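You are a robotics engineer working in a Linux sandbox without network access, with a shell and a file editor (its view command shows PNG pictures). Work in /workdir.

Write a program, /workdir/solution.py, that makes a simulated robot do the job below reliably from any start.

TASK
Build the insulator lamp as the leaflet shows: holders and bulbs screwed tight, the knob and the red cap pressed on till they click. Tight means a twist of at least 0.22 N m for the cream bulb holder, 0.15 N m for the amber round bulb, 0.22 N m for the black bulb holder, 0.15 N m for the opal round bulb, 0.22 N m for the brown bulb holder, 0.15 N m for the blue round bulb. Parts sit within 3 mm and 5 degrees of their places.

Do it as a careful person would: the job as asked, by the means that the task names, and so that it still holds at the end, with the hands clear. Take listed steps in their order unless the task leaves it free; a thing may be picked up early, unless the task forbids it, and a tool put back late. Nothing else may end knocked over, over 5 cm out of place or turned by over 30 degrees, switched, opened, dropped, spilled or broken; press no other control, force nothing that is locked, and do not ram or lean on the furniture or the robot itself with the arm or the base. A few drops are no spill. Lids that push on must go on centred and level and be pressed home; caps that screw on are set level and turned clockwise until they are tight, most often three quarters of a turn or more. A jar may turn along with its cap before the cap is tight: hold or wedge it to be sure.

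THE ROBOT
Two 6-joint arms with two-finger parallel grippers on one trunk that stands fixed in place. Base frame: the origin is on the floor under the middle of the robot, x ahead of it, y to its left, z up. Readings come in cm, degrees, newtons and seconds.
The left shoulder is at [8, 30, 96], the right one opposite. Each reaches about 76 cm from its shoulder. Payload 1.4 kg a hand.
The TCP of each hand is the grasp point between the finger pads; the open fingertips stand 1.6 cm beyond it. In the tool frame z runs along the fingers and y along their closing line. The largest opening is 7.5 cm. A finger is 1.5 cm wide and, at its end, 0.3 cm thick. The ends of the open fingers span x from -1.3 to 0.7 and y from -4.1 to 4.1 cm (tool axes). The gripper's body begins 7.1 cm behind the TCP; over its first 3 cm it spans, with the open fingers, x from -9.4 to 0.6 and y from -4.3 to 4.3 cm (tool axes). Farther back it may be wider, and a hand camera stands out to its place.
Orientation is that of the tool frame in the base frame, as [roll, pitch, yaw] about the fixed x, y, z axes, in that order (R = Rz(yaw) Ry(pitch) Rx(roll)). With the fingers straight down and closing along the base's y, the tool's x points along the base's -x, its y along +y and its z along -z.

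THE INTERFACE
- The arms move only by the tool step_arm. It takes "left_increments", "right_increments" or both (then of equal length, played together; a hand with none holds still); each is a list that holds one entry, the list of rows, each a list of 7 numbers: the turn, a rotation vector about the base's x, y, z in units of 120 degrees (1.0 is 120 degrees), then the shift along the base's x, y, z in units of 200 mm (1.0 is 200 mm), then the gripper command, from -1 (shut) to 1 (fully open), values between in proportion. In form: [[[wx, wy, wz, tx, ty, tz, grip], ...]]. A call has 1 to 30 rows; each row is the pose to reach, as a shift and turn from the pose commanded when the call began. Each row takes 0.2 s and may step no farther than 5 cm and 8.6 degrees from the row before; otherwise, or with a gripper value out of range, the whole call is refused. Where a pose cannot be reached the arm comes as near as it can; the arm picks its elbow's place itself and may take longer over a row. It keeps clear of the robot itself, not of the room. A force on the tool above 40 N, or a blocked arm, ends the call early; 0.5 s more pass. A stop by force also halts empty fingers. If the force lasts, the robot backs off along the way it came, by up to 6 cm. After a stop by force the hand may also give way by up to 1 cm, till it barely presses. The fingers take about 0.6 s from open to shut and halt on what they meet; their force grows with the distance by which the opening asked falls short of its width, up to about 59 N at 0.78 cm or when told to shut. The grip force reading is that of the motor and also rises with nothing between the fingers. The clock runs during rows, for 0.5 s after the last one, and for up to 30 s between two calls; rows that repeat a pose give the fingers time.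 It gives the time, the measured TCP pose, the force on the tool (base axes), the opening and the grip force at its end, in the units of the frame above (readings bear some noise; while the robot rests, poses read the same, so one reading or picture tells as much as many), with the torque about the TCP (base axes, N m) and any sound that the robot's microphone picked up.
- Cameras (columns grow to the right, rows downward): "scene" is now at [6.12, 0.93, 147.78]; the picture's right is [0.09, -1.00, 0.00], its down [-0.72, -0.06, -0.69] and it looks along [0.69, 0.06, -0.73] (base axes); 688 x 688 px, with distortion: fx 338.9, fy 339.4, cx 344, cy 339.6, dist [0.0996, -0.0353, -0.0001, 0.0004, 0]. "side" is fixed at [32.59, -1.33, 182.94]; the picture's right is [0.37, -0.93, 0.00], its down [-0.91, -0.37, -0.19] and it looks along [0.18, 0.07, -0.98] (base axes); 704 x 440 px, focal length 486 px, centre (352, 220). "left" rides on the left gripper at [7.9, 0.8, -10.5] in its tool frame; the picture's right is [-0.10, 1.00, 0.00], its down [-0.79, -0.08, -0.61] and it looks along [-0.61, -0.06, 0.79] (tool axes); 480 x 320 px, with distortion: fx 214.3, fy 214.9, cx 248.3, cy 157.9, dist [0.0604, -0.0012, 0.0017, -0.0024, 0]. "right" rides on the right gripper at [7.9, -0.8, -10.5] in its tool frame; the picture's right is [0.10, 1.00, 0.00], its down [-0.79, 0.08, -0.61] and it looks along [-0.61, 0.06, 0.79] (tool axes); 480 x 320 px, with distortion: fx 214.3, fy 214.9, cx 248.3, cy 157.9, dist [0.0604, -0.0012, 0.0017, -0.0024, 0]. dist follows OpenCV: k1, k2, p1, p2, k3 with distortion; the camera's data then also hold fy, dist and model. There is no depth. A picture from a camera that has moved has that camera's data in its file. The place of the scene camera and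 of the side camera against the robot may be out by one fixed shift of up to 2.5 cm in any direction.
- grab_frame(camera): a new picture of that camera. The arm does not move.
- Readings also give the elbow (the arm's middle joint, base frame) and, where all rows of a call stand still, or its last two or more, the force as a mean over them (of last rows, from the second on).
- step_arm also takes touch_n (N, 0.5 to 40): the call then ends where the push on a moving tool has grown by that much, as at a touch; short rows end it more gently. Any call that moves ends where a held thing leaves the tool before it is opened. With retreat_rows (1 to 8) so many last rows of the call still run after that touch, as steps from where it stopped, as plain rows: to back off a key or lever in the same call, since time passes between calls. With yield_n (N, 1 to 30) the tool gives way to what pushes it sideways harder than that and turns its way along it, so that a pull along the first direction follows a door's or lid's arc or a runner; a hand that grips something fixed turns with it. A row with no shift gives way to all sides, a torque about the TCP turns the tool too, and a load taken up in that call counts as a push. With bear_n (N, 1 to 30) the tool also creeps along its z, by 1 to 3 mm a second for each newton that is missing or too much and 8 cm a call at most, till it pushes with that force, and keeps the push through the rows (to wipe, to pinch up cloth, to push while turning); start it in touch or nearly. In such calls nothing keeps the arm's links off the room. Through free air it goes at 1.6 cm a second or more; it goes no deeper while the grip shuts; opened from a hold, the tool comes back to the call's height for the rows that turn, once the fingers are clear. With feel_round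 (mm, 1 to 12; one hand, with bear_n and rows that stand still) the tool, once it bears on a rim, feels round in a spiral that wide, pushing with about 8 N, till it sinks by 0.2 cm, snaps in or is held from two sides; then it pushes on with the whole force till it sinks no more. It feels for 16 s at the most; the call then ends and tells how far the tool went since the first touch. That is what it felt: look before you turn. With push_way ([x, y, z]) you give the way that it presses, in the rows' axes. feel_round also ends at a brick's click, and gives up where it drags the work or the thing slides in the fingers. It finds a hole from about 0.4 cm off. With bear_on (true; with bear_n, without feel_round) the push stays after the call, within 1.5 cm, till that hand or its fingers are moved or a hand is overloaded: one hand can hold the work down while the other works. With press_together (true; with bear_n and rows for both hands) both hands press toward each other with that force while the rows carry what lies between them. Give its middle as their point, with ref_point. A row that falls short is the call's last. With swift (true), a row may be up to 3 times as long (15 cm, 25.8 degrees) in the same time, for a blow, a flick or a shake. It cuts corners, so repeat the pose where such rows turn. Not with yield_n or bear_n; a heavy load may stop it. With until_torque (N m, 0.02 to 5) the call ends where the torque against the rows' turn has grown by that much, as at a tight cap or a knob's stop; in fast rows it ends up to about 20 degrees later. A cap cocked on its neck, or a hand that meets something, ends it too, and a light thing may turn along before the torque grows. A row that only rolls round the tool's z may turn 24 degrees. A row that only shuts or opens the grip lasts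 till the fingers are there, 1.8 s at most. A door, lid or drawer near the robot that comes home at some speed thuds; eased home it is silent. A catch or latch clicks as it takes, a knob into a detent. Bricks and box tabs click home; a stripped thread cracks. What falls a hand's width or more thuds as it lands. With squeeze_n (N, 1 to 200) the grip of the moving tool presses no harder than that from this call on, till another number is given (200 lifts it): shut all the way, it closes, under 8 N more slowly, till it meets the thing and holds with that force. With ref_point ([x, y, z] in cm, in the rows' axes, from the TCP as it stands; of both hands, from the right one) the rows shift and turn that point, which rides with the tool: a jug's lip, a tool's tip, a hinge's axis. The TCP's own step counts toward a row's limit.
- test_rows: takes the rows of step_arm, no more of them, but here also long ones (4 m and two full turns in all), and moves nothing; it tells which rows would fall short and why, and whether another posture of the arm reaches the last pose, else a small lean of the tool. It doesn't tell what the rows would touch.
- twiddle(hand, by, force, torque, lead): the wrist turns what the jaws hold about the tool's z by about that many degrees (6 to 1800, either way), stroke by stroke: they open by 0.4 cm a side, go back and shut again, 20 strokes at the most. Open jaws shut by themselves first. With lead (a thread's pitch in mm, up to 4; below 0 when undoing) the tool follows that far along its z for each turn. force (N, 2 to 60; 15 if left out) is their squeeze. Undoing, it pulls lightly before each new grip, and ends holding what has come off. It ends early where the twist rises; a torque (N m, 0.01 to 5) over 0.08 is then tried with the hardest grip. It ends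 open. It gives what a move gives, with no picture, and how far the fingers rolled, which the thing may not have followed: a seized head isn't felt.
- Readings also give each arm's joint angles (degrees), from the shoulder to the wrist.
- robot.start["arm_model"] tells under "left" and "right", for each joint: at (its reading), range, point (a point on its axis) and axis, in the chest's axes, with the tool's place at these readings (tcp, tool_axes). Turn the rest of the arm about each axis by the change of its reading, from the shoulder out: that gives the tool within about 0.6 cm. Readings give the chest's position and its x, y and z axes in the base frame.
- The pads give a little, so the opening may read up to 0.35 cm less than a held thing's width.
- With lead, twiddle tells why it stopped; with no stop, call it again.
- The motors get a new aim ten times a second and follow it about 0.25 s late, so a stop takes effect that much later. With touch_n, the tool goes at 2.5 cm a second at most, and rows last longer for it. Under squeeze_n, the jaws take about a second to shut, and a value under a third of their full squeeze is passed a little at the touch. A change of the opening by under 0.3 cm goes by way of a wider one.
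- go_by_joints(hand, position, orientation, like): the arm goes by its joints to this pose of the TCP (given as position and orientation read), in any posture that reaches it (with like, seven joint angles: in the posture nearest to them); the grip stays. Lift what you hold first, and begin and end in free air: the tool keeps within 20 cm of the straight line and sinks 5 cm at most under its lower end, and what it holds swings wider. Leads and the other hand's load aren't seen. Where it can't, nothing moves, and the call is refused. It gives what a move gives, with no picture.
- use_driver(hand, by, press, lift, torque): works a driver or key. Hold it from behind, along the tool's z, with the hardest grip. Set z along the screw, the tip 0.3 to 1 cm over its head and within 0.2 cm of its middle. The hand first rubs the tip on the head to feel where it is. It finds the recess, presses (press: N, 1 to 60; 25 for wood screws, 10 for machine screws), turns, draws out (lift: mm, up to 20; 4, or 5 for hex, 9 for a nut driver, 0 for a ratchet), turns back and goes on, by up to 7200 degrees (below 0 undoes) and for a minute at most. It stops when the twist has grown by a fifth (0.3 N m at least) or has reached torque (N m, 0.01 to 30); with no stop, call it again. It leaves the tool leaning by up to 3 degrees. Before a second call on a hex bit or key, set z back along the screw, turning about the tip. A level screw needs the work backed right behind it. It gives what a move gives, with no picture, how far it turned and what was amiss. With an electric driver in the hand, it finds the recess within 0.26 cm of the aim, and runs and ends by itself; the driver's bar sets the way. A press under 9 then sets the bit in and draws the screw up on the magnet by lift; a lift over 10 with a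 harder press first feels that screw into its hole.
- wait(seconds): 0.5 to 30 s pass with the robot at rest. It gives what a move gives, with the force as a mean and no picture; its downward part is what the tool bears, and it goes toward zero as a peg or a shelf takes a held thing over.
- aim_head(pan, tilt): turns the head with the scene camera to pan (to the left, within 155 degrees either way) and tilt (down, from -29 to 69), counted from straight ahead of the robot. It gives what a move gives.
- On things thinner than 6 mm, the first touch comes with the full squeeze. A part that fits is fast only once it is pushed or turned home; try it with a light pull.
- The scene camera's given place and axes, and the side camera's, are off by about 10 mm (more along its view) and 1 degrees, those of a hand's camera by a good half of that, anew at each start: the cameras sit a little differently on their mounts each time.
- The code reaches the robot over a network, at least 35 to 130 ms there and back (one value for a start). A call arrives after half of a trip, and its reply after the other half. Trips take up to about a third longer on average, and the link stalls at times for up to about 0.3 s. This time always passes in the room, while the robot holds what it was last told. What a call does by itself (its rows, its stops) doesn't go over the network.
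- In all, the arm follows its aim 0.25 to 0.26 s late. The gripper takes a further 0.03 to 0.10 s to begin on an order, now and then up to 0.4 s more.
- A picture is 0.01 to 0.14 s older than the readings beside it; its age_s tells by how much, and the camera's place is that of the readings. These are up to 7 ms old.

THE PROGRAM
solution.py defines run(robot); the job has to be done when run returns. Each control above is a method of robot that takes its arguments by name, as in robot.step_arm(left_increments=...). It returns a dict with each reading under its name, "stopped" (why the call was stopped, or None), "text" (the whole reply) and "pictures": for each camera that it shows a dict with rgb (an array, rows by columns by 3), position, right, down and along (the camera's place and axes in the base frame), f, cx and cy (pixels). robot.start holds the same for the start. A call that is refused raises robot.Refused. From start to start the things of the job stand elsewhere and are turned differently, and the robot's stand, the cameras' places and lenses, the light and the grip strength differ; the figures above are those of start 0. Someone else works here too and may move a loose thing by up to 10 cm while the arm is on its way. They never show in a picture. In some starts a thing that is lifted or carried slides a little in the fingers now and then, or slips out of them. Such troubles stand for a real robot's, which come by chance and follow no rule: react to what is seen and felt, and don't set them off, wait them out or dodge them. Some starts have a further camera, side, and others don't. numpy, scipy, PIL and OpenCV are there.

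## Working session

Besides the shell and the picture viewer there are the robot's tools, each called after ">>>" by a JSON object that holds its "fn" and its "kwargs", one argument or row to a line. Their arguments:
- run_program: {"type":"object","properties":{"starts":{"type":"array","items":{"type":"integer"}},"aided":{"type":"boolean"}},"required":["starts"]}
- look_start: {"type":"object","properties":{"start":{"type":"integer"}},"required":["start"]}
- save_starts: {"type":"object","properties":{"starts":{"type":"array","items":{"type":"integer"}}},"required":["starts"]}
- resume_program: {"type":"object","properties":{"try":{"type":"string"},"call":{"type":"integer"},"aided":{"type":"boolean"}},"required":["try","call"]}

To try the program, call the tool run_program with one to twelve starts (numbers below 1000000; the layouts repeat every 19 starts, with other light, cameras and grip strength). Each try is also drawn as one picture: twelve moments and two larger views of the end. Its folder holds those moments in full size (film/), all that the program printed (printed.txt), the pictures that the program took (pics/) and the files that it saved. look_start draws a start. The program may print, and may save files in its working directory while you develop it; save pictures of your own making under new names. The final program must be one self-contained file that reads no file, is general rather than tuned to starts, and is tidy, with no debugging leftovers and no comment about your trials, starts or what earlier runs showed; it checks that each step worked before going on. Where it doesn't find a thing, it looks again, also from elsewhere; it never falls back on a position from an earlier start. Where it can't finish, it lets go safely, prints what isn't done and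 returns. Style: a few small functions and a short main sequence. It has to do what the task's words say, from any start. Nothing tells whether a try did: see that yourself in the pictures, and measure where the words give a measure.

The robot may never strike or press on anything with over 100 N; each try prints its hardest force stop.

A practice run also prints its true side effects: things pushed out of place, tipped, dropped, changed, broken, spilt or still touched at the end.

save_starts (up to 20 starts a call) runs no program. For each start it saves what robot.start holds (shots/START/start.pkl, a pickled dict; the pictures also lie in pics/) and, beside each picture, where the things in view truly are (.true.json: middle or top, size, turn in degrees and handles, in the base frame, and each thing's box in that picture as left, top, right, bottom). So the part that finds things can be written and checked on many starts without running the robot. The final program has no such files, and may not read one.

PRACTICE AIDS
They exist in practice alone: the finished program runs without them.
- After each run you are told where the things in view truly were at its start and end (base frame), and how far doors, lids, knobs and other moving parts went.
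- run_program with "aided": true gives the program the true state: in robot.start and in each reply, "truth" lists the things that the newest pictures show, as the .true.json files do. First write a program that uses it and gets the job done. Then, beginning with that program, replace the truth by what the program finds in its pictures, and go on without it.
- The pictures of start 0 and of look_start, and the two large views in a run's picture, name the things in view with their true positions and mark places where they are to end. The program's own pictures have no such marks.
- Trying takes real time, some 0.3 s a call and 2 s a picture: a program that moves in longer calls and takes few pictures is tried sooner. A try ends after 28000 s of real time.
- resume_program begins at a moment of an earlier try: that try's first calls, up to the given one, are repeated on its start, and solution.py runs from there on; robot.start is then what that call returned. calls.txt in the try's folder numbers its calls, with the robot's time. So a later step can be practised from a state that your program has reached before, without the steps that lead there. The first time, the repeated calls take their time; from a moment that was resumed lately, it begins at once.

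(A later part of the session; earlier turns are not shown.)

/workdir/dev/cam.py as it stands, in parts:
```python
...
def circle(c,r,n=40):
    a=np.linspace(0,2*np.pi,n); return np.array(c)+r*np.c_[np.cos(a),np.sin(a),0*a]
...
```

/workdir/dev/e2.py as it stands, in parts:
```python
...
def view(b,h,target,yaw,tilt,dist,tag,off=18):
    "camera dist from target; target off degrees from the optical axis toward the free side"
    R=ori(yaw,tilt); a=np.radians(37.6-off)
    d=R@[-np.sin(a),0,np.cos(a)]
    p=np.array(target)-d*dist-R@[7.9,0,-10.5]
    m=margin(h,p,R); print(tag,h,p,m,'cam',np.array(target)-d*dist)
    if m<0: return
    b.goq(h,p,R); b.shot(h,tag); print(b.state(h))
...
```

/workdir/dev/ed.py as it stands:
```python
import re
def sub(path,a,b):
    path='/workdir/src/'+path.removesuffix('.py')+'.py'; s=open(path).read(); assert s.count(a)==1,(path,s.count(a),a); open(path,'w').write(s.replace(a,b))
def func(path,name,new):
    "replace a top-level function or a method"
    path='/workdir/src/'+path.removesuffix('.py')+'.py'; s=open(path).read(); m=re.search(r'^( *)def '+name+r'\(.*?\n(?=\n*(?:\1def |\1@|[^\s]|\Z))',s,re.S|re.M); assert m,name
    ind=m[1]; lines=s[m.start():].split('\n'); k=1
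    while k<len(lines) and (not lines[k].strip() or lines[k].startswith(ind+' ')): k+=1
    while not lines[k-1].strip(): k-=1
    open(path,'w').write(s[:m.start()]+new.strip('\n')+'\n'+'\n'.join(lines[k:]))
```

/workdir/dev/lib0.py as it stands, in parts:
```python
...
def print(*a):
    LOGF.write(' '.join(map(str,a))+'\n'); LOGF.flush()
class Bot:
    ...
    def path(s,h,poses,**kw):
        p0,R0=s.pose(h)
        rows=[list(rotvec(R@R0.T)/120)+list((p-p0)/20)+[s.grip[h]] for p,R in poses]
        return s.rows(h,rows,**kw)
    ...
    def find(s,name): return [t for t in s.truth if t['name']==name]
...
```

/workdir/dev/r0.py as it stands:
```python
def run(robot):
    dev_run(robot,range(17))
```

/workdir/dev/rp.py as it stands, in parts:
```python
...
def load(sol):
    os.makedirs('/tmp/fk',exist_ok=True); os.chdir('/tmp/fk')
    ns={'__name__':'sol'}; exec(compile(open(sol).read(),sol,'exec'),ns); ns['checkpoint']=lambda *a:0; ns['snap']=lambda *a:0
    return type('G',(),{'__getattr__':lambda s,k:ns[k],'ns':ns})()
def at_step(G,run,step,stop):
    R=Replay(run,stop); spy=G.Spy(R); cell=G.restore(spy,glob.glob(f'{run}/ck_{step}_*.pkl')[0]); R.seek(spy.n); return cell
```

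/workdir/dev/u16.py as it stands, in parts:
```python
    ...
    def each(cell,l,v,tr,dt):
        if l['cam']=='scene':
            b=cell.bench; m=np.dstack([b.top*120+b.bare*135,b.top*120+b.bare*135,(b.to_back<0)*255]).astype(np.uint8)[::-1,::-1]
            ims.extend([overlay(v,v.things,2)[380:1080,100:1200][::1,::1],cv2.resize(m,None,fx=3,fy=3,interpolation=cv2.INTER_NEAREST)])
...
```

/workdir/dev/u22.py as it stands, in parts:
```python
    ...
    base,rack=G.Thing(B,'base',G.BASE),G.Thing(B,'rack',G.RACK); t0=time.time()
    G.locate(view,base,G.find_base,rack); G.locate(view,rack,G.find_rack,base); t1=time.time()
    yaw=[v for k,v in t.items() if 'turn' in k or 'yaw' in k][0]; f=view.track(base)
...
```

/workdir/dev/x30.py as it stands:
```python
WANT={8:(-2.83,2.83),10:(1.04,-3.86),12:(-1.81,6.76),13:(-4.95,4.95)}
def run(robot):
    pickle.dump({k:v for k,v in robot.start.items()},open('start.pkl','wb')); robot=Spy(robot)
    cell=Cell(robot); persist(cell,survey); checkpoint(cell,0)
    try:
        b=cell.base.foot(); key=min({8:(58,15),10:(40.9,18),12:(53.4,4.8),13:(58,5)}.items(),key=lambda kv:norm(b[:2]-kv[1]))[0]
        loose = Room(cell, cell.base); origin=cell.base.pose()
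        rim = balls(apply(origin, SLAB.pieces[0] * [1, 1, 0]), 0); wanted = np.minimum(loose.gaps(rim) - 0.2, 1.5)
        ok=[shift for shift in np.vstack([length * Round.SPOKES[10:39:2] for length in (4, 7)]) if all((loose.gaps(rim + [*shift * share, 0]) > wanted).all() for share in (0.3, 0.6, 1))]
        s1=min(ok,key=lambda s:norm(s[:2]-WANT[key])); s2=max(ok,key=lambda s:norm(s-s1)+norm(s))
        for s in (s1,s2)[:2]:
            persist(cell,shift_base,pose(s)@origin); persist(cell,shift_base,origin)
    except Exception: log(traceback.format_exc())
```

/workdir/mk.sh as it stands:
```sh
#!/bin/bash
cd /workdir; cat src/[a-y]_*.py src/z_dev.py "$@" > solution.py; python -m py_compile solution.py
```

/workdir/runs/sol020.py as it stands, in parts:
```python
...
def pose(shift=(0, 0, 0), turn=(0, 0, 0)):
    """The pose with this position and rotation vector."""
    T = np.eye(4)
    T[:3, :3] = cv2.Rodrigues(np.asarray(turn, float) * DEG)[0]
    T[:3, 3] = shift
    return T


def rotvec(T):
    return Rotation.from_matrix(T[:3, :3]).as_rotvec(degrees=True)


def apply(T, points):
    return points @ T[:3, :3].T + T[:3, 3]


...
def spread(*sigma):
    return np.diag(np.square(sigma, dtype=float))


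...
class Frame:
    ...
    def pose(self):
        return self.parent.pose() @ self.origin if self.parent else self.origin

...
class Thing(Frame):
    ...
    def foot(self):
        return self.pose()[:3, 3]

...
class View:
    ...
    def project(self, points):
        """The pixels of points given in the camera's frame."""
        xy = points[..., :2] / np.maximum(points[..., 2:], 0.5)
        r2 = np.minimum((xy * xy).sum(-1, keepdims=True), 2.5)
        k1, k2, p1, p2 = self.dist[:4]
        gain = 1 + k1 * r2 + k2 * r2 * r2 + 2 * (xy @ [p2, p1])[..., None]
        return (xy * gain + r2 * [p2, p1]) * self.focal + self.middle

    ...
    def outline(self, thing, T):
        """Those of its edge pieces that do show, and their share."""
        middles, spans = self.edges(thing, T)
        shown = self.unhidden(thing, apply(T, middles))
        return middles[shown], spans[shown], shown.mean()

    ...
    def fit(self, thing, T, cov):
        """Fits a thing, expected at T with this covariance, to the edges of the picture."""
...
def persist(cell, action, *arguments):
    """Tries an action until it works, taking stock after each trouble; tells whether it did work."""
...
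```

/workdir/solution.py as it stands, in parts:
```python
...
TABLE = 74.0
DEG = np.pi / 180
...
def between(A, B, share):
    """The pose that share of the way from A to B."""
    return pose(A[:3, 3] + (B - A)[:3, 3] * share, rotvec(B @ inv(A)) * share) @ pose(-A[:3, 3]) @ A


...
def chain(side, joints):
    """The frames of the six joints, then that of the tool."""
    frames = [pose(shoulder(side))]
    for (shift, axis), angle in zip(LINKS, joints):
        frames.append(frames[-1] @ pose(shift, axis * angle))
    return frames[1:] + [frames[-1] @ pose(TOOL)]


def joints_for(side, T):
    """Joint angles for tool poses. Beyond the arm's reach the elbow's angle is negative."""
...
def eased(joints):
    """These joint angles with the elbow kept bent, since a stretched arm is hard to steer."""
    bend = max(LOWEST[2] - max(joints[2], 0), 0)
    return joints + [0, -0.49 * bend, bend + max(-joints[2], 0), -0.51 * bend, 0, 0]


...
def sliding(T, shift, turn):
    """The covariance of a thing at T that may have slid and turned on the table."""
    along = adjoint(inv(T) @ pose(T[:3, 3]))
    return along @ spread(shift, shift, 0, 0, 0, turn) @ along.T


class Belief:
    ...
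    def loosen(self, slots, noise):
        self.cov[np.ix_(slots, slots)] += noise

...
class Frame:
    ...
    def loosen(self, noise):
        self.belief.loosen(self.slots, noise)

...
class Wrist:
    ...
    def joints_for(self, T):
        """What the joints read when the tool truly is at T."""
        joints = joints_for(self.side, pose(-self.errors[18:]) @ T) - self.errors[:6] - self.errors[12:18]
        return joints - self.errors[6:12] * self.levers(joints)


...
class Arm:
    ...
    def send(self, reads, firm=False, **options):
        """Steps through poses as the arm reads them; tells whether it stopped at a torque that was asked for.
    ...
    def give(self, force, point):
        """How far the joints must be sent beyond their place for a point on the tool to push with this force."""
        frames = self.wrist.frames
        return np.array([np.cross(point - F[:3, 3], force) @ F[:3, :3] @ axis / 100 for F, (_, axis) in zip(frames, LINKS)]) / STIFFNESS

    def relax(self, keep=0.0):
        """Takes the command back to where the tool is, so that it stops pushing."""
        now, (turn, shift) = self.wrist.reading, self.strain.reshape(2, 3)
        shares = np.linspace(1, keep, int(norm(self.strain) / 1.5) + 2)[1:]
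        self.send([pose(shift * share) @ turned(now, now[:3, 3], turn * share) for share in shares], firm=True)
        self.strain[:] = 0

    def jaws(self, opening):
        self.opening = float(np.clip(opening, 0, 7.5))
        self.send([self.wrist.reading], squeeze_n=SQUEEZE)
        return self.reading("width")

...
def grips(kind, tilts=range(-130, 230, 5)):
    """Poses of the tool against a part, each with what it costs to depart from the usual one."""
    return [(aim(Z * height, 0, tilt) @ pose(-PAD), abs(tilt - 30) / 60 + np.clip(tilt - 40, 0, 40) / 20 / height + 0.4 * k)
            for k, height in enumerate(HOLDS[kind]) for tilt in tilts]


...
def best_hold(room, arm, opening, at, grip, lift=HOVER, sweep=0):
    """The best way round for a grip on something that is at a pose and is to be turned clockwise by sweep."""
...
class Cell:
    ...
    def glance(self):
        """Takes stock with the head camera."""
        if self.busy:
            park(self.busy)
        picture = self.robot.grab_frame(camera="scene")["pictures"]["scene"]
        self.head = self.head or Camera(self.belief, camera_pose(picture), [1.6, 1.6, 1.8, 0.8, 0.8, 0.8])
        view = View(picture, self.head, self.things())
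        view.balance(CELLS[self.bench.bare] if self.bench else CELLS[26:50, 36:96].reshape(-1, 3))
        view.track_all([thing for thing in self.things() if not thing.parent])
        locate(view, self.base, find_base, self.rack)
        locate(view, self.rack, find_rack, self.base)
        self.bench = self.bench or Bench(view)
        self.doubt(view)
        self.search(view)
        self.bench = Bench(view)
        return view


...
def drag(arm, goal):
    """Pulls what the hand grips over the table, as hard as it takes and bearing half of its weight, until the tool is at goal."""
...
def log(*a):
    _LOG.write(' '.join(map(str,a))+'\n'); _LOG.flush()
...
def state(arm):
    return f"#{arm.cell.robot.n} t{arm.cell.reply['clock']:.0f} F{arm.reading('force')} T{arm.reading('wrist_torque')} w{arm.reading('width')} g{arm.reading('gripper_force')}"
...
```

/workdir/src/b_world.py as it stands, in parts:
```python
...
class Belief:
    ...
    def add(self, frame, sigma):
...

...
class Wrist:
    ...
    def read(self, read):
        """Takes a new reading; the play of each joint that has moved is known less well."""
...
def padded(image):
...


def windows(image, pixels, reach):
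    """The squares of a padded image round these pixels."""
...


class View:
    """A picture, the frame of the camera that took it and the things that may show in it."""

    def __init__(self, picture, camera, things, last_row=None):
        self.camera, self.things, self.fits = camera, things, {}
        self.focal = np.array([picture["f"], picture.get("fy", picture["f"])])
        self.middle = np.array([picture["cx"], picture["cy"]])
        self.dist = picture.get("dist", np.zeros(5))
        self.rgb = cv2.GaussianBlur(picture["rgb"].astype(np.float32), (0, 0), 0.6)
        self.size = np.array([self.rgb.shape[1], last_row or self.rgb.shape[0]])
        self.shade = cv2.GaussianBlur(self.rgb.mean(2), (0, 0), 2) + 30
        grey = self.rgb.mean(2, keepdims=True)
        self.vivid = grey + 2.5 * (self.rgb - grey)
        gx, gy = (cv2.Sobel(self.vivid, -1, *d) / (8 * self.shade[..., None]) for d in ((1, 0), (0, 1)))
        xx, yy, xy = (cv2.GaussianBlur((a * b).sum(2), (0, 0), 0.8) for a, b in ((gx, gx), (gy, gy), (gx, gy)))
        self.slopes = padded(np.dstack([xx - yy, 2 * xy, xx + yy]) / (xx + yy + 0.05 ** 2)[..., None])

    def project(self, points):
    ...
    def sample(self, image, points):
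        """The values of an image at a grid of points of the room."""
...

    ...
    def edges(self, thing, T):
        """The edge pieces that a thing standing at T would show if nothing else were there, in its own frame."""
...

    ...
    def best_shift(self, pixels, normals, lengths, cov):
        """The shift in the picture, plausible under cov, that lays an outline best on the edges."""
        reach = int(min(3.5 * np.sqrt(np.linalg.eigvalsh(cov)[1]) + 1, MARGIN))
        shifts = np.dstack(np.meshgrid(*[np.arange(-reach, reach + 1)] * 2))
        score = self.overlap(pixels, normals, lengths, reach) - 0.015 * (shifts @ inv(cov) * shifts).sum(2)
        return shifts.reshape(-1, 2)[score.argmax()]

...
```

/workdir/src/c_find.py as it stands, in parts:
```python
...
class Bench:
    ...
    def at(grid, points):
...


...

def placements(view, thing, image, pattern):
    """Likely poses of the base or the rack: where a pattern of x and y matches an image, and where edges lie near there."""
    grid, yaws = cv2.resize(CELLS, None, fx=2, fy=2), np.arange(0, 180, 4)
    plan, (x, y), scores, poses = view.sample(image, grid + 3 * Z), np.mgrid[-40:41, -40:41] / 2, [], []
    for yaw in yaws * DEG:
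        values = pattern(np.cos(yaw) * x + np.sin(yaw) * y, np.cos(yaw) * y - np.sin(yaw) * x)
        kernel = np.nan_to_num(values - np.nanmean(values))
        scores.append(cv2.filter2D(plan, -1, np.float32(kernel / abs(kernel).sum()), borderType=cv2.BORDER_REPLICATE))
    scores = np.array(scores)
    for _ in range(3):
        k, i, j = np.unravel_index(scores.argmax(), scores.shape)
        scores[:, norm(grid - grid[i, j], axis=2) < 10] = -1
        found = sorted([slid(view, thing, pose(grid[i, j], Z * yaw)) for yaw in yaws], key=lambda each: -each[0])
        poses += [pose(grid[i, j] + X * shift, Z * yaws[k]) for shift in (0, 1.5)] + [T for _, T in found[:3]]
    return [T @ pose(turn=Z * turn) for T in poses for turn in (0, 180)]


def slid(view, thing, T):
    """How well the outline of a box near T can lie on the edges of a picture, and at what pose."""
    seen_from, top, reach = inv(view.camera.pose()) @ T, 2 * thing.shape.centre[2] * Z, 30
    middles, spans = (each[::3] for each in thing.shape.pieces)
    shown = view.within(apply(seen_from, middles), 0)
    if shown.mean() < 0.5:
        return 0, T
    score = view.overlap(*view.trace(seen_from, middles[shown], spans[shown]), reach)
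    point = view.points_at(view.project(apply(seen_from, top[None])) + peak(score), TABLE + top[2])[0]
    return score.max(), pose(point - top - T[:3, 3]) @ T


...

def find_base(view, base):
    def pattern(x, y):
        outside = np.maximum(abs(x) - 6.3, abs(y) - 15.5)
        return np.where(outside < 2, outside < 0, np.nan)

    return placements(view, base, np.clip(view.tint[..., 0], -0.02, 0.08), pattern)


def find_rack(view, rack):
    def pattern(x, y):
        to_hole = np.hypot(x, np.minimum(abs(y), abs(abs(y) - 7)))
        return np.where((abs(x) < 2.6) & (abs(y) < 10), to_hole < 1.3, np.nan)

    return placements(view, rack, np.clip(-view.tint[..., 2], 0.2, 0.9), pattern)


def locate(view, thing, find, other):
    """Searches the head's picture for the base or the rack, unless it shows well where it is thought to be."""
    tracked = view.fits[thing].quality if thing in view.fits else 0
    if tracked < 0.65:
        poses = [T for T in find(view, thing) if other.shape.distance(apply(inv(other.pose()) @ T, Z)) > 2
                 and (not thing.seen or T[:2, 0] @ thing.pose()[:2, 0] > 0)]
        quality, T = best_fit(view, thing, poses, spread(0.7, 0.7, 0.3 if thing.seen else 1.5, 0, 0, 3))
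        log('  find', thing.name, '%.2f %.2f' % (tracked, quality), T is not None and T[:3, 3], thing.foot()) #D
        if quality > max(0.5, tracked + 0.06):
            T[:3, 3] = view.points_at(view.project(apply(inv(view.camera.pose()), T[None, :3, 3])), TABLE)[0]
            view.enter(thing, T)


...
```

```bash
cd /workdir && cat > dev/u25.py <<'EOF'
import sys; sys.path.insert(0,'/workdir/dev')
from rp import *
G=load('/workdir/runs/sol020.py'); ns=G.ns
cell=at_step(G,'/workdir/runs/020_start141',0,10**9); origin=cell.base.pose()
old=ns['locate']
def loc(view,thing,find,other):
    if thing.name=='base':
        tq=view.fits[thing].quality; print('tracked',tq,thing.foot(),{t.name:round(f.quality,2) for t,f in view.fits.items()})
        if tq<.4:
            for T in find(view,thing):
                f=view.fit(thing,T,G.spread(0.7,0.7,0.3,0,0,3)); print(T[:3,3],G.rotvec(T)[2].round(),f and (round(f.quality,2),(view.camera.pose()@f.seen_from)[:3,3],round(f.share,2)))
            ns['snap2'](view); raise Stop
    old(view,thing,find,other)
def snap2(view,s=2):
    im=cv2.resize(np.clip(view.rgb,0,255).astype(np.uint8),None,fx=s,fy=s,interpolation=cv2.INTER_CUBIC)
    for t in view.things:
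        m,sp,sh=view.outline(t,t.pose())
        for u,v in (view.project(G.apply(np.linalg.inv(view.camera.pose())@t.pose(),m))+.5)*s-.5: cv2.circle(im,(int(round(u)),int(round(v))),0,(255,0,255),-1)
    cv2.imwrite('/tmp/s.png',im[400:850,200:1000,::-1])
ns['locate']=loc; ns['snap2']=snap2
try:
    G.persist(cell,G.shift_base,G.pose([-2.83,2.83,0])@origin); G.persist(cell,G.shift_base,origin)
except Stop as e: print(e)
EOF
python dev/u25.py
```

```text
tracked 0.8556707054946946 [55.58 17.4  74.  ] {'black holder': np.float64(0.68), 'red cap': np.float64(0.97), 'brown holder': np.float64(0.65), 'steel collar': np.float64(0.92), 'blue bulb': np.float64(0.87), 'brass cup': np.float64(0.84), 'copper sleeve': np.float64(0.85), 'black knob': np.float64(0.89), 'cream holder': np.float64(0.71), 'brown insulator': np.float64(0.81), 'base': np.float64(0.86), 'rack': np.float64(0.78), 'amber bulb': np.float64(0.87), 'white insulator': np.float64(0.46), 'opal bulb': np.float64(0.89), 'green insulator': np.float64(0.79)}
Trouble: stopped in row 1 (left hand): the arm was blocked; the commanded pose is now the measured one
tracked 0.8464130568226214 [55.5  17.36 74.  ] {'black holder': np.float64(0.67), 'red cap': np.float64(0.97), 'brown holder': np.float64(0.65), 'steel collar': np.float64(0.91), 'blue bulb': np.float64(0.87), 'brass cup': np.float64(0.84), 'copper sleeve': np.float64(0.85), 'black knob': np.float64(0.91), 'cream holder': np.float64(0.71), 'brown insulator': np.float64(0.81), 'base': np.float64(0.85), 'rack': np.float64(0.79), 'amber bulb': np.float64(0.85), 'white insulator': np.float64(0.45), 'opal bulb': np.float64(0.89), 'green insulator': np.float64(0.78)}
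Trouble: stopped in row 1 (left hand): the arm was blocked; the commanded pose is now the measured one
tracked 0.7239865113265187 [55.52 17.35 74.  ] {'black holder': np.float64(0.67), 'red cap': np.float64(0.97), 'brown holder': np.float64(0.65), 'steel collar': np.float64(0.91), 'blue bulb': np.float64(0.87), 'brass cup': np.float64(0.83), 'copper sleeve': np.float64(0.85), 'black knob': np.float64(0.96), 'cream holder': np.float64(0.71), 'brown insulator': np.float64(0.81), 'base': np.float64(0.72), 'rack': np.float64(0.79), 'amber bulb': np.float64(0.84), 'white insulator': np.float64(0.45), 'opal bulb': np.float64(0.89), 'green insulator': np.float64(0.76)}
Trouble: stopped in row 1 (left hand): the arm was blocked; the commanded pose is now the measured one
tracked 0.24042503392770406 [55.68 17.27 74.  ] {'black holder': np.float64(0.68), 'red cap': np.float64(0.97), 'brown holder': np.float64(0.64), 'steel collar': np.float64(0.91), 'blue bulb': np.float64(0.87), 'brass cup': np.float64(0.83), 'copper sleeve': np.float64(0.86), 'black knob': np.float64(0.97), 'cream holder': np.float64(0.71), 'brown insulator': np.float64(0.79), 'base': np.float64(0.24), 'rack': np.float64(0.79), 'amber bulb': np.float64(0.84), 'white insulator': np.float64(0.45), 'opal bulb': np.float64(0.89), 'green insulator': np.float64(0.75)}
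[83.75 16.25 74.  ] 0.0 (np.float64(0.35), array([82.65, 16.48, 73.69]), np.float64(1.0))
[83.75 16.25 74.  ] 180.0 (np.float64(0.36), array([82.6 , 16.42, 73.7 ]), np.float64(1.0))
[85.25 16.25 74.  ] 0.0 (np.float64(0.34), array([83.98, 16.62, 73.84]), np.float64(1.0))
[85.25 16.25 74.  ] 180.0 (np.float64(0.32), array([83.96, 16.62, 73.93]), np.float64(1.0))
[81.61 14.3  74.  ] 0.0 (np.float64(0.5), array([81.35, 14.33, 73.8 ]), np.float64(1.0))
[81.61 14.3  74.  ] 180.0 (np.float64(0.5), array([81.22, 14.4 , 73.93]), np.float64(1.0))
[81.18 14.27 74.  ] 176.0 (np.float64(0.5), array([81.14, 14.41, 74.  ]), np.float64(1.0))
[81.18 14.27 74.  ] -4.0 (np.float64(0.5), array([81.28, 14.34, 73.86]), np.float64(1.0))
[82.4  17.03 74.  ] 172.0 (np.float64(0.39), array([82.42, 17.97, 74.04]), np.float64(1.0))
[82.4  17.03 74.  ] -8.0 (np.float64(0.36), array([82.38, 16.78, 73.96]), np.float64(1.0))
[83.75  4.25 74.  ] 0.0 (np.float64(0.31), array([82.92,  4.5 , 73.79]), np.float64(1.0))
[83.75  4.25 74.  ] 180.0 (np.float64(0.29), array([82.94,  4.31, 73.8 ]), np.float64(1.0))
[85.25  4.25 74.  ] 0.0 (np.float64(0.25), array([85.35,  4.55, 74.  ]), np.float64(1.0))
[85.25  4.25 74.  ] 180.0 (np.float64(0.27), array([83.34,  4.24, 73.62]), np.float64(1.0))
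[90.64  5.01 74.  ] 88.0 (np.float64(0.42), array([90.21,  4.57, 74.03]), np.float64(1.0))
[90.64  5.01 74.  ] -92.0 (np.float64(0.45), array([90.21,  4.56, 74.02]), np.float64(1.0))
[81.34 13.11 74.  ] 0.0 (np.float64(0.5), array([81.32, 14.25, 73.82]), np.float64(1.0))
[81.34 13.11 74.  ] 180.0 (np.float64(0.48), array([81.33, 14.14, 73.81]), np.float64(1.0))
[81.34 13.11 74.  ] 176.0 (np.float64(0.49), array([81.33, 14.26, 73.83]), np.float64(1.0))
[81.34 13.11 74.  ] -4.0 (np.float64(0.5), array([81.35, 14.26, 73.79]), np.float64(1.0))
[52.75  4.75 74.  ] 112.0 (np.float64(0.13), array([52.35,  4.46, 73.88]), np.float64(1.0))
[52.75  4.75 74.  ] -68.0 (np.float64(0.17), array([52.05,  3.54, 73.97]), np.float64(0.92))
[54.25  4.75 74.  ] 112.0 (np.float64(0.17), array([53.97,  4.84, 73.99]), np.float64(0.99))
[54.25  4.75 74.  ] -68.0 (np.float64(0.18), array([54.04,  4.82, 74.04]), np.float64(0.95))
[56.5  12.55 74.  ] 4.0 (np.float64(0.44), array([56.69, 12.07, 73.97]), np.float64(1.0))
[56.5  12.55 74.  ] -176.0 (np.float64(0.45), array([56.67, 12.15, 73.98]), np.float64(1.0))
[54.89 12.18 74.  ] 176.0 (np.float64(0.3), array([54.83, 12.05, 74.01]), np.float64(1.0))
[54.89 12.18 74.  ] -4.0 (np.float64(0.29), array([54.82, 12.11, 73.96]), np.float64(1.0))
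[54.25 12.38 74.  ] 172.0 (np.float64(0.27), array([54.33, 12.35, 74.01]), np.float64(0.98))
[54.25 12.38 74.  ] -8.0 (np.float64(0.27), array([54.33, 12.33, 74.  ]), np.float64(0.98))
```

View /tmp/s.png

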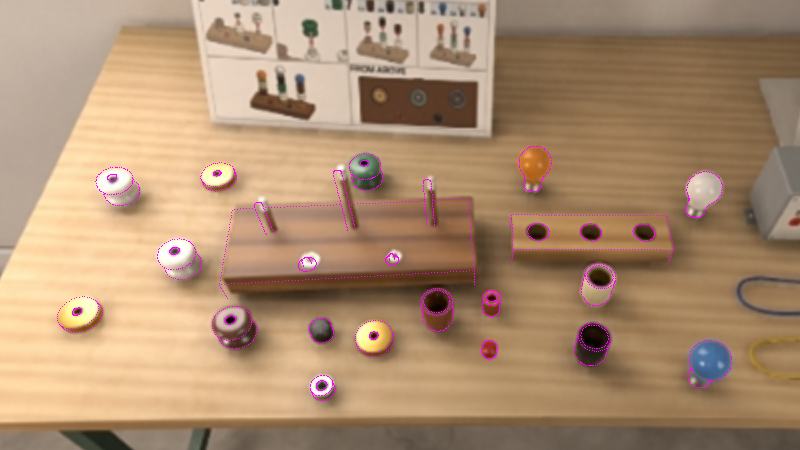

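```bash
cd /workdir && cp -r src src_020 && cat > /tmp/e4.py <<'EOF'
import sys,re; sys.path.insert(0,'dev')
from ed import sub, func
sub('b_world','''        gx, gy = (cv2.Sobel(self.vivid, -1, *d) / (8 * self.shade[..., None]) for d in ((1, 0), (0, 1)))
        xx, yy, xy = (cv2.GaussianBlur((a * b).sum(2), (0, 0), 0.8) for a, b in ((gx, gx), (gy, gy), (gx, gy)))
        self.slopes = padded(np.dstack([xx - yy, 2 * xy, xx + yy]) / (xx + yy + 0.05 ** 2)[..., None])
''','''        self.slopes = padded(slopes_of(self.vivid, self.shade))
''')
sub('b_world','''class View:''','''def slopes_of(image, shade):
    """The direction (two numbers) and the clearness of the edge at each pixel."""
    gx, gy = (cv2.Sobel(image, -1, *d) / (8 * shade[..., None]) for d in ((1, 0), (0, 1)))
    xx, yy, xy = (cv2.GaussianBlur((a * b).sum(2), (0, 0), 0.8) for a, b in ((gx, gx), (gy, gy), (gx, gy)))
    return np.dstack([xx - yy, 2 * xy, xx + yy]) / (xx + yy + 0.05 ** 2)[..., None]


def overlap(slopes, pixels, normals, lengths, reach):
    """How well an outline lies on the edges of a padded image, for every shift within reach."""
    a, b = normals.T
    wanted = np.float32(np.c_[a * a - b * b, 2 * a * b, np.full(len(a), 0.2)] * (lengths / lengths.sum())[:, None])
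    return sum(window @ w for window, w in zip(windows(slopes, pixels, reach), wanted))


class View:''')
s=open('src/b_world.py').read()
s=re.sub(r'    def overlap\(self.*?\n\n','',s,flags=re.S,count=1).replace('self.overlap(','overlap(self.slopes, ')
open('src/b_world.py','w').write(s)
s=open('src/c_find.py').read().replace('view.overlap(','overlap(view.slopes, ')
for name in ('slid','find_base','find_rack'):
    s=re.sub(r'def %s\(.*?\n\n\n'%name,'',s,flags=re.S,count=1)
open('src/c_find.py','w').write(s)
func('c_find','placements','''def placements(view, thing):
    """Likely poses of the base or the rack within reach: where the outline of its top lies on the edges of a plan."""
    top, found = Z * (thing.shape.centre + thing.shape.half), []
    grid = cv2.resize(np.dstack([*np.mgrid[-6:92, -72:73], np.full((98, 145), TABLE)]), None, fx=4, fy=4)
    slopes = cv2.split(cv2.GaussianBlur(slopes_of(view.sample(view.vivid, grid + top), view.sample(view.shade, grid + top)), (0, 0), 1))
    middles, spans = (np.vstack(each) for each in zip(*[solid.edges(1000 * Z) for solid in thing.solids]))
    level = abs(middles[:, 2] - top[2]) < 0.02
    for yaw in range(0, 180, 3):
        (i, j), (a, b) = (apply(pose(turn=Z * yaw), each[level])[:, :2].T for each in (middles, spans))
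        kernels = np.zeros((3, 141, 141), np.float32)
        for kernel, weights in zip(kernels, (a * a - b * b, -2 * a * b, 0.2 * (a * a + b * b))):
            np.add.at(kernel, (np.int32(4 * i + 70.5), np.int32(4 * j + 70.5)), weights / np.hypot(a, b))
        score = sum(cv2.filter2D(image, -1, kernel) for image, kernel in zip(slopes, kernels))
        peaks = (score == cv2.dilate(score, np.ones((9, 9)))) & (abs(grid - [47, 0, TABLE]) < [27, 55, 1]).all(2)
        found += zip(score[peaks], grid[peaks], [yaw] * peaks.sum())
    chosen = []
    for _, point, yaw in sorted(found, key=lambda each: -each[0]):
        if len(chosen) < 8 and all(norm(point - other) > 1.5 for other, _ in chosen):
            chosen.append((point, yaw))
    return [pose(point, Z * (yaw + turn)) for point, yaw in chosen for turn in (0, 180)]
''')
sub('c_find','def locate(view, thing, find, other):','def locate(view, thing, other):')
sub('c_find','for T in find(view, thing) if','for T in placements(view, thing) + [thing.pose()] * thing.seen if')
sub('g_cell','locate(view, self.base, find_base, self.rack)','locate(view, self.base, self.rack)')
sub('g_cell','locate(view, self.rack, find_rack, self.base)','locate(view, self.rack, self.base)')
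EOF
python /tmp/e4.py; ./mk.sh dev/r0.py; sed -i 's/G.locate(view,base,G.find_base,rack); G.locate(view,rack,G.find_rack,base)/G.locate(view,base,rack); G.locate(view,rack,base)/' dev/u22.py; cp solution.py /tmp/sol.py; (python dev/u22.py /tmp/sol.py 0 > /tmp/o0 2>&1 &); python dev/u22.py /tmp/sol.py 1 > /tmp/o1 2>&1; sleep 8; cat /tmp/o0 /tmp/o1 | cut -c1-110
```

```text
/tmp/sol.py:445: RuntimeWarning: divide by zero encountered in divide
  gx, gy = (cv2.Sobel(image, -1, *d) / (8 * shade[..., None]) for d in ((1, 0), (0, 1)))
/tmp/sol.py:445: RuntimeWarning: invalid value encountered in divide
  gx, gy = (cv2.Sobel(image, -1, *d) / (8 * shade[..., None]) for d in ((1, 0), (0, 1)))
  return umr_sum(a, axis, dtype, out, keepdims, initial, where)
/tmp/sol.py:447: RuntimeWarning: invalid value encountered in subtract
  return np.dstack([xx - yy, 2 * xy, xx + yy]) / (xx + yy + 0.05 ** 2)[..., None]
/tmp/sol.py:447: RuntimeWarning: invalid value encountered in divide
  return np.dstack([xx - yy, 2 * xy, xx + yy]) / (xx + yy + 0.05 ** 2)[..., None]
/014_start29 0.00 0.00 then 0.04 err [-41. -18.] -3 rack [0. 0.] 4.0s
/014_start31 0.00 0.00 then 0.04 err [-53.4  -4.8] 1 rack [0. 0.] 4.4s
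/014_start33 0.00 0.00 then 0.04 err [-55.1   5.8] 1 rack [0. 0.] 3.6s
/014_start35 0.00 0.00 then 0.11 err [-52.8   1. ] -3 rack [0. 0.] 3.7s
/014_start37 0.00 0.00 then 0.04 err [-51.1  -8.4] -180 rack [0. 0.] 3.7s
/016_start39 0.00 0.00 then 0.05 err [-48.3   1.6] 179 rack [0. 0.] 3.6s
/016_start41 0.00 0.00 then 0.08 err [-48. -10.] 0 rack [0. 0.] 3.7s
/016_start43 0.00 0.00 then 0.05 err [-57.   -1.1] 1 rack [0. 0.] 3.8s
/016_start45 0.00 0.00 then 0.12 err [-51.2   5.5] 5 rack [0. 0.] 3.9s
/016_start49 0.00 0.00 then 0.04 err [-53. -10.] 0 rack [0. 0.] 3.8s
/016_start51 0.00 0.00 then 0.04 err [-58.  -5.] 0 rack [0. 0.] 3.7s
018_start133 0.00 0.00 then 0.04 err [-63. -10.] 0 rack [0. 0.] 3.6s
018_start138 0.00 0.00 then 0.04 err [-57.   -1.1] 1 rack [0. 0.] 3.6s
018_start141 0.00 0.00 then 0.04 err [-58. -15.] 0 rack [0. 0.] 3.6s
018_start143 0.00 0.00 then 0.04 err [-40.9 -18. ] -3 rack [0. 0.] 3.6s
018_start145 0.00 0.00 then 0.08 err [-53.4  -4.8] 1 rack [0. 0.] 3.6s
018_start148 0.00 0.00 then 0.06 err [-56.7  -0.3] -10 rack [0. 0.] 3.7s
r/shots/0 0.00 0.00 then 0.03 err [-63. -10.] 0 rack [0. 0.] 3.5s
/shots/10 0.00 0.00 then 0.05 err [-40.9 -18. ] -3 rack [0. 0.] 3.4s
shots/108 0.00 0.00 then 0.04 err [-58.  -5.] 0 rack [0. 0.] 3.4s
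/shots/12 0.00 0.00 then 0.07 err [-53.4  -4.8] 1 rack [0. 0.] 3.5s
/shots/13 0.00 0.00 then 0.09 err [-58.  -5.] 0 rack [0. 0.] 3.5s
/shots/15 0.00 0.00 then 0.05 err [-56.7  -0.4] -10 rack [0. 0.] 3.5s
/shots/17 0.00 0.00 then 0.05 err [-51.3 -12.7] -2 rack [0. 0.] 3.5s
r/shots/2 0.00 0.00 then 0.06 err [-56.2 -10.8] 4 rack [0. 0.] 3.6s
r/shots/4 0.00 0.00 then 0.05 err [-47.7 -11.5] 7 rack [0. 0.] 3.7s
/shots/44 0.00 0.00 then 0.09 err [-67.6 -10.9] 15 rack [0. 0.] 4.3s
/shots/50 0.00 0.00 then 0.05 err [-53.4  -4.8] 1 rack [0. 0.] 3.8s
/shots/57 0.00 0.00 then 0.11 err [-63. -10.] 0 rack [0. 0.] 3.7s
/shots/62 0.00 0.00 then 0.04 err [-57.   -1.1] 1 rack [0. 0.] 3.8s
/shots/69 0.00 0.00 then 0.04 err [-53.4  -4.8] 1 rack [0. 0.] 3.9s
/shots/70 0.00 0.00 then 0.04 err [-58.  -5.] 0 rack [0. 0.] 4.0s
r/shots/8 0.00 0.00 then 0.16 err [-58. -15.] 0 rack [0. 0.] 3.8s
/shots/82 0.00 0.00 then 0.06 err [-67.6 -10.9] 15 rack [0. 0.] 4.2s
/shots/89 0.00 0.00 then 0.09 err [-58.  -5.] 0 rack [0. 0.] 5.1s
/shots/95 0.00 0.00 then 0.00 err [-63. -10.] 0 rack [0. 0.] 5.0s
/tmp/sol.py:445: RuntimeWarning: divide by zero encountered in divide
  gx, gy = (cv2.Sobel(image, -1, *d) / (8 * shade[..., None]) for d in ((1, 0), (0, 1)))
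/tmp/sol.py:445: RuntimeWarning: invalid value encountered in divide
  gx, gy = (cv2.Sobel(image, -1, *d) / (8 * shade[..., None]) for d in ((1, 0), (0, 1)))
/tmp/sol.py:447: RuntimeWarning: invalid value encountered in subtract
  return np.dstack([xx - yy, 2 * xy, xx + yy]) / (xx + yy + 0.05 ** 2)[..., None]
/tmp/sol.py:447: RuntimeWarning: invalid value encountered in divide
  return np.dstack([xx - yy, 2 * xy, xx + yy]) / (xx + yy + 0.05 ** 2)[..., None]
  return umr_sum(a, axis, dtype, out, keepdims, initial, where)
/014_start30 0.00 0.00 then 0.04 err [-53. -10.] 0 rack [0. 0.] 3.6s
/014_start32 0.00 0.00 then 0.05 err [-58.  -5.] 0 rack [0. 0.] 3.7s
/014_start34 0.00 0.00 then 0.04 err [-56.7  -0.4] -10 rack [0. 0.] 3.7s
/014_start36 0.00 0.00 then 0.04 err [-51.3 -12.7] -2 rack [0. 0.] 3.7s
/014_start38 0.00 0.00 then 0.05 err [-63. -10.] 0 rack [0. 0.] 3.7s
/016_start40 0.00 0.00 then 0.04 err [-56.2 -10.8] 4 rack [0. 0.] 3.6s
/016_start42 0.00 0.00 then 0.07 err [-47.7 -11.4] 7 rack [0. 0.] 3.7s
/016_start44 0.00 0.00 then 0.09 err [-67.6 -10.9] 15 rack [0. 0.] 3.8s
/016_start46 0.00 0.00 then 0.04 err [-58. -15.] 0 rack [0. 0.] 3.8s
/016_start50 0.00 0.00 then 0.04 err [-53.4  -4.8] 1 rack [0. 0.] 3.7s
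/016_start57 0.00 0.00 then 0.10 err [-63. -10.] 0 rack [0. 0.] 3.7s
018_start134 0.00 0.00 then 0.04 err [-48.3   1.6] 179 rack [0. 0.] 3.9s
018_start139 0.00 0.00 then 0.05 err [-67.6 -10.9] 15 rack [0. 0.] 3.7s
018_start142 0.00 0.00 then 0.12 err [-43.   0.] 0 rack [0. 0.] 3.7s
018_start144 0.00 0.00 then 0.04 err [-53. -10.] 0 rack [0. 0.] 3.6s
018_start146 0.00 0.00 then 0.04 err [-58.  -5.] 0 rack [0. 0.] 4.1s
018_start151 0.00 0.00 then 0.11 err [-51.1  -8.4] -180 rack [0. 0.] 3.8s
r/shots/1 0.00 0.00 then 0.07 err [-48.3   1.6] 179 rack [0. 0.] 3.4s
shots/107 0.00 0.00 then 0.05 err [-53.4  -4.8] 1 rack [0. 0.] 3.4s
/shots/11 0.00 0.00 then 0.05 err [-53. -10.] 0 rack [0. 0.] 3.5s
shots/127 0.00 0.00 then 0.11 err [-58.  -5.] 0 rack [0. 0.] 3.5s
/shots/14 0.00 0.00 then 0.05 err [-55.1   5.8] 1 rack [0. 0.] 3.5s
/shots/16 0.00 0.00 then 0.05 err [-52.8   1. ] -3 rack [0. 0.] 3.8s
/shots/18 0.00 0.00 then 0.04 err [-51.1  -8.4] -180 rack [0. 0.] 3.6s
r/shots/3 0.00 0.00 then 0.05 err [-48. -10.] 0 rack [0. 0.] 3.6s
/shots/43 0.00 0.00 then 0.05 err [-57.   -1.1] 1 rack [0. 0.] 3.8s
r/shots/5 0.00 0.00 then 0.06 err [-57.   -1.1] 1 rack [0. 0.] 4.4s
/shots/51 0.00 0.00 then 0.04 err [-58.  -5.] 0 rack [0. 0.] 3.8s
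r/shots/6 0.00 0.00 then 0.08 err [-67.6 -10.9] 15 rack [0. 0.] 3.7s
/shots/63 0.00 0.00 then 0.05 err [-67.6 -10.9] 15 rack [0. 0.] 4.0s
r/shots/7 0.00 0.00 then 0.05 err [-51.2   5.5] 5 rack [0. 0.] 4.9s
/shots/76 0.00 0.00 then 0.00 err [-63. -10.] 0 rack [0. 0.] 4.9s
/shots/81 0.00 0.00 then 0.14 err [-57.   -1.1] 1 rack [0. 0.] 4.9s
/shots/88 0.00 0.00 then 0.06 err [-53.4  -4.8] 1 rack [0. 0.] 5.4s
r/shots/9 0.00 0.00 then 0.05 err [-43.   0.] 0 rack [0. 0.] 5.5s
```

```bash
cd /workdir && python - <<'EOF'
import sys; sys.path.insert(0,'dev')
from ed import sub
sub('b_world','/ (8 * shade[..., None]) for d','/ (8 * shade[..., None] + 1) for d')
EOF
./mk.sh dev/r0.py; cp solution.py /tmp/sol.py; (python dev/u22.py /tmp/sol.py 0 > /tmp/o0 2>&1 &); python dev/u22.py /tmp/sol.py 1 > /tmp/o1 2>&1; sleep 12; cat /tmp/o0 /tmp/o1 | awk '{printf "%s %s %s %s | ", $1,$2,$3,$5; $1=$2=$3=$4=$5=""; print}' | cut -c1-90
```

```text
/014_start29 0.82 0.75 0.83 |      err [-0.13 0.97] 1 rack [ 0. -32.] 5.5s
/014_start31 0.84 0.68 0.83 |      err [-0.1 -1.27] -1 rack [ -3. -29.] 4.9s
/014_start33 0.86 0.73 0.87 |      err [ 0.35 -0.93] -1 rack [ -2. -21.] 4.2s
/014_start35 0.85 0.68 0.86 |      err [1.74 0.35] -1 rack [ -1. -21.] 4.2s
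/014_start37 0.87 0.75 0.87 |      err [-0.26 0.24] -0 rack [-2. 28.] 4.5s
/016_start39 0.84 0.74 0.86 |      err [-0.23 1.12] 0 rack [ 6. 28.] 4.4s
/016_start41 0.85 0.74 0.86 |      err [-0.65 0.49] -1 rack [ -0. -29.] 4.5s
/016_start43 0.85 0.75 0.86 |      err [-1.16 0.11] -0 rack [ 1. -30.] 4.4s
/016_start45 0.86 0.68 0.87 |      err [2. 1.9] 1 rack [ 4. -29.] 4.4s
/016_start49 0.86 0.72 0.86 |      err [-0.16 -0.78] -0 rack [ -0. -29.] 4.4s
/016_start51 0.81 0.72 0.83 |      err [0.24 0.08] 0 rack [ -0. -29.] 4.3s
018_start133 0.76 0.67 0.78 |      err [ 0.95 -1.99] -0 rack [ -0. -29.] 4.2s
018_start138 0.84 0.63 0.87 |      err [ 1.44 -0.45] -0 rack [ 1. -30.] 4.1s
018_start141 0.86 0.80 0.88 |      err [1.46 0.06] 0 rack [ -0. -29.] 4.2s
018_start143 0.78 0.77 0.81 |      err [-0.87 -0.06] -0 rack [ 0. -32.] 4.3s
018_start145 0.84 0.74 0.85 |      err [1.68 0.34] 1 rack [ -3. -29.] 4.4s
018_start148 0.87 0.73 0.87 |      err [-0. -0.44] 0 rack [ -9. -29.] 4.6s
r/shots/0 0.86 0.73 0.87 |      err [-1.05 0.78] -0 rack [ -0. -29.] 4.4s
/shots/10 0.72 0.43 0.73 |      err [-1.28 2.76] 1 rack [-41. -18.] 4.6s
shots/108 0.80 0.73 0.82 |      err [-0.28 0.11] 1 rack [ -0. -29.] 4.7s
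/shots/12 0.72 0.46 0.75 |      err [ 0.1 -0.6] 2 rack [-54. -4.] 5.3s
/shots/13 0.85 0.78 0.85 |      err [ 0.75 -0.2 ] -1 rack [ -0. -29.] 5.6s
/shots/15 0.55 0.30 0.55 |      err [ 0.35 -3.19] -3 rack [-56. 10.] 5.7s
/shots/17 0.66 0.40 0.68 |      err [0.75 0.74] -2 rack [-52. -13.] 6.6s
r/shots/2 0.85 0.77 0.88 |      err [-0.14 -0.71] -1 rack [ -1. -30.] 7.0s
r/shots/4 0.42 0.48 0.05 |      err [-47.7 -11.5] 7 rack [0. 0.] 6.7s
/shots/44 0.67 0.46 0.70 |      err [2.4 0.05] 0 rack [-65. -29.] 7.7s
/shots/50 0.44 0.47 0.05 |      err [-53.4 -4.8] 1 rack [0. 0.] 7.4s
/shots/57 0.84 0.71 0.85 |      err [ 2.13 -1.13] -0 rack [ -0. -29.] 7.5s
/shots/62 0.88 0.74 0.89 |      err [ 0.04 -1.9 ] -1 rack [ 1. -30.] 6.7s
/shots/69 0.78 0.33 0.78 |      err [0.19 0.75] 0 rack [-54. -6.] 6.5s
/shots/70 0.55 0.65 0.56 |      err [-34.51 22.39] -0 rack [ 32. -52.] 8.0s
r/shots/8 0.53 0.74 0.54 |      err [-31.42 -3.29] 180 rack [-33. 28.] 7.6s
/shots/82 0.79 0.75 0.83 |      err [0.03 2.85] 0 rack [ 3. -30.] 7.4s
/shots/89 0.53 0.64 0.54 |      err [-34.89 1.57] 180 rack [-32. 29.] 8.2s
/shots/95 0.78 0.78 0.80 |      err [-1.41 0.03] 0 rack [ -0. -29.] 7.4s
/014_start30 0.86 0.76 0.87 |      err [-1.24 -1.27] -0 rack [ -0. -29.] 6.9s
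/014_start32 0.85 0.70 0.85 |      err [0.77 1.25] 0 rack [ -0. -29.] 4.7s
/014_start34 0.86 0.70 0.85 |      err [-1.16 -1.3 ] -1 rack [ -9. -28.] 4.3s
/014_start36 0.85 0.79 0.85 |      err [-0.47 0.32] -0 rack [ -6. -33.] 4.3s
/014_start38 0.78 0.72 0.80 |      err [0.49 0.51] -1 rack [ -0. -29.] 5.1s
/016_start40 0.84 0.76 0.85 |      err [0.36 1.35] 1 rack [ -1. -30.] 5.2s
/016_start42 0.87 0.72 0.87 |      err [-0.16 0.13] -0 rack [ 4. -30.] 4.5s
/016_start44 0.79 0.78 0.84 |      err [1.99 0.31] 0 rack [ 3. -30.] 4.5s
/016_start46 0.84 0.74 0.85 |      err [-0.62 -1.33] -0 rack [ -0. -29.] 4.4s
/016_start50 0.86 0.69 0.86 |      err [-0.76 0.95] 0 rack [ -3. -29.] 4.3s
/016_start57 0.81 0.72 0.83 |      err [ 1.99 -1.18] -0 rack [ -0. -29.] 4.3s
018_start134 0.79 0.72 0.86 |      err [-0.18 0.11] 1 rack [ 6. 28.] 4.2s
018_start139 0.80 0.75 0.81 |      err [-0.41 0.34] 1 rack [ 3. -30.] 4.2s
018_start142 0.85 0.77 0.86 |      err [ 1.77 -0.04] -1 rack [ -0. -29.] 4.2s
018_start144 0.82 0.77 0.86 |      err [-0.75 2.01] 1 rack [ -0. -29.] 5.6s
018_start146 0.84 0.76 0.86 |      err [0.42 0.71] -0 rack [ -0. -29.] 5.9s
018_start151 0.84 0.75 0.85 |      err [1.37 0.79] -0 rack [-2. 28.] 4.9s
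r/shots/1 0.66 0.69 0.69 |      err [0.08 1.75] -1 rack [ 6. 27.] 4.5s
shots/107 0.41 0.47 0.05 |      err [-53.4 -4.8] 1 rack [0. 0.] 4.8s
/shots/11 0.85 0.70 0.86 |      err [ 0.99 -0.12] -0 rack [ -0. -29.] 4.7s
shots/127 0.55 0.57 0.55 |      err [-32.73 0.77] 180 rack [-31. 3.] 4.8s
/shots/14 0.83 0.71 0.85 |      err [ 1.14 -1.02] -2 rack [ -2. -21.] 5.7s
/shots/16 0.44 0.55 0.05 |      err [-52.8 1. ] -3 rack [51. 3.] 7.1s
/shots/18 0.42 0.50 0.04 |      err [-51.1 -8.4] -180 rack [0. 0.] 6.7s
r/shots/3 0.71 0.45 0.71 |      err [ 0.05 -0.36] -2 rack [-48. -11.] 7.7s
/shots/43 0.55 0.69 0.56 |      err [-35.27 1.2 ] -179 rack [-32. 32.] 7.2s
r/shots/5 0.66 0.41 0.74 |      err [-0.63 -2.67] -1 rack [-56. -0.] 8.1s
/shots/51 0.43 0.62 0.04 |      err [-58. -5.] 0 rack [ 58. -24.] 7.3s
r/shots/6 0.84 0.45 0.84 |      err [-0.9 1.26] -0 rack [-61. -29.] 6.8s
/shots/63 0.85 0.74 0.85 |      err [-0.76 1.1 ] -1 rack [ 3. -31.] 7.9s
r/shots/7 0.42 0.48 0.05 |      err [-51.2 5.5] 5 rack [0. 0.] 8.1s
/shots/76 0.81 0.75 0.82 |      err [-1.79 -0.46] -1 rack [ -0. -29.] 7.5s
/shots/81 0.55 0.73 0.56 |      err [-32.74 2.07] -179 rack [-33. 33.] 7.8s
/shots/88 0.41 0.54 0.06 |      err [-53.4 -4.8] 1 rack [ 49. -23.] 9.3s
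r/shots/9 0.72 0.64 0.72 |      err [-0.73 1.55] 0 rack [ -0. -22.] 8.4s
```

```bash
cd /workdir && cat > /tmp/e5.py <<'EOF'
import sys,re; sys.path.insert(0,'dev')
from ed import sub, func
sub('c_find','''(not thing.seen or T[:2, 0] @ thing.pose()[:2, 0] > 0)]''','''(not thing.seen or T[:2, 0] @ thing.pose()[:2, 0] > 0 and norm(T[:3, 3] - thing.foot()) < 15)]''')
func('h_hand','drag','''def drag(arm, goal):
    """Pulls what the hand grips over the table until the tool is at goal; the harder that goes, the more weight it bears."""
    start, share, pull, lift = arm.pose(), 0, np.zeros(3), 4
    arm.strain[:] = 0
    for _ in range(30):
        target = between(start, goal, share)
        lead = eased(arm.wrist.joints_for(target) + arm.give(pull + lift * Z, target[:3, 3])) - arm.wrist.joints
        arm.send([chain(arm.side, arm.wrist.joints + np.clip(lead, -MOST_LEAD, MOST_LEAD))[-1]], firm=True)
        lag = (target - arm.pose())[:3, 3]
        log('   drag %.2f' % share, pull[:2], '%.0f' % lift, lead[3:5], (arm.pose() - start)[:3, 3], rotvec(arm.pose() @ inv(start)), state(arm)) #D
        if share == 1 and norm(lag[:2]) < 0.4 or norm(pull) > 20:
            break
        pull[:2] += 2.5 * lag[:2]
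        lift = min(lift + 3, 7 + norm(pull), 16) if lag[2] > -0.7 else lift - 1
        share = min(share + 0.7 / norm((goal - start)[:3, 3]) * (norm(lag[:2]) < 0.8), 1)
    arm.relax()
''')
sub('d_arm','STIFFNESS = np.array([80, 80, 80, 10, 10, 10]) * DEG','''# Each joint's N m for a degree that it is sent beyond its place, and how far that may be before it counts as blocked.
STIFFNESS = np.array([80, 80, 80, 10, 10, 10]) * DEG
MOST_LEAD = 9''')
sub('h_hand','''    holds = [(best_hold(room, arm, opening, base.pose() @ rod, grip), extra) for arm in cell.arms for grip, extra in grips("rod", range(0, 60, 5))]
    (cost, arm, grip), _ = min(holds, key=lambda each: each[0].cost + each[1])
''','''    options = []
    for arm in cell.arms:
        for grip, extra in grips("rod", range(0, 60, 5), usual=0):
            hold = best_hold(room, arm, opening, base.pose() @ rod, grip)
            options.append((hold.cost + extra + (arm.wrist.joints_for(goal @ rod @ hold.grip)[2] < 30) * 2, hold))
    cost, arm, grip = min(options, key=lambda each: each[0])[1]
''')
sub('e_plan','def grips(kind, tilts=range(-130, 230, 5)):','def grips(kind, tilts=range(-130, 230, 5), usual=30):')
sub('e_plan','abs(tilt - 30) / 60','abs(tilt - usual) / 60')
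sub('h_hand','''    base.loosen(sliding(base.pose(), 0.7, 4))
    arm.jaws(opening)''','''    arm.jaws(opening)''')
sub('h_hand','''    start = arm.pose()
    drag(''','''    start = arm.pose()
    base.loosen(sliding(base.pose(), 0.7, 4))
    drag(''')
EOF
python /tmp/e5.py; ./mk.sh dev/x30.py; cp solution.py runs/sol021.py
```

```text
(no output)
```

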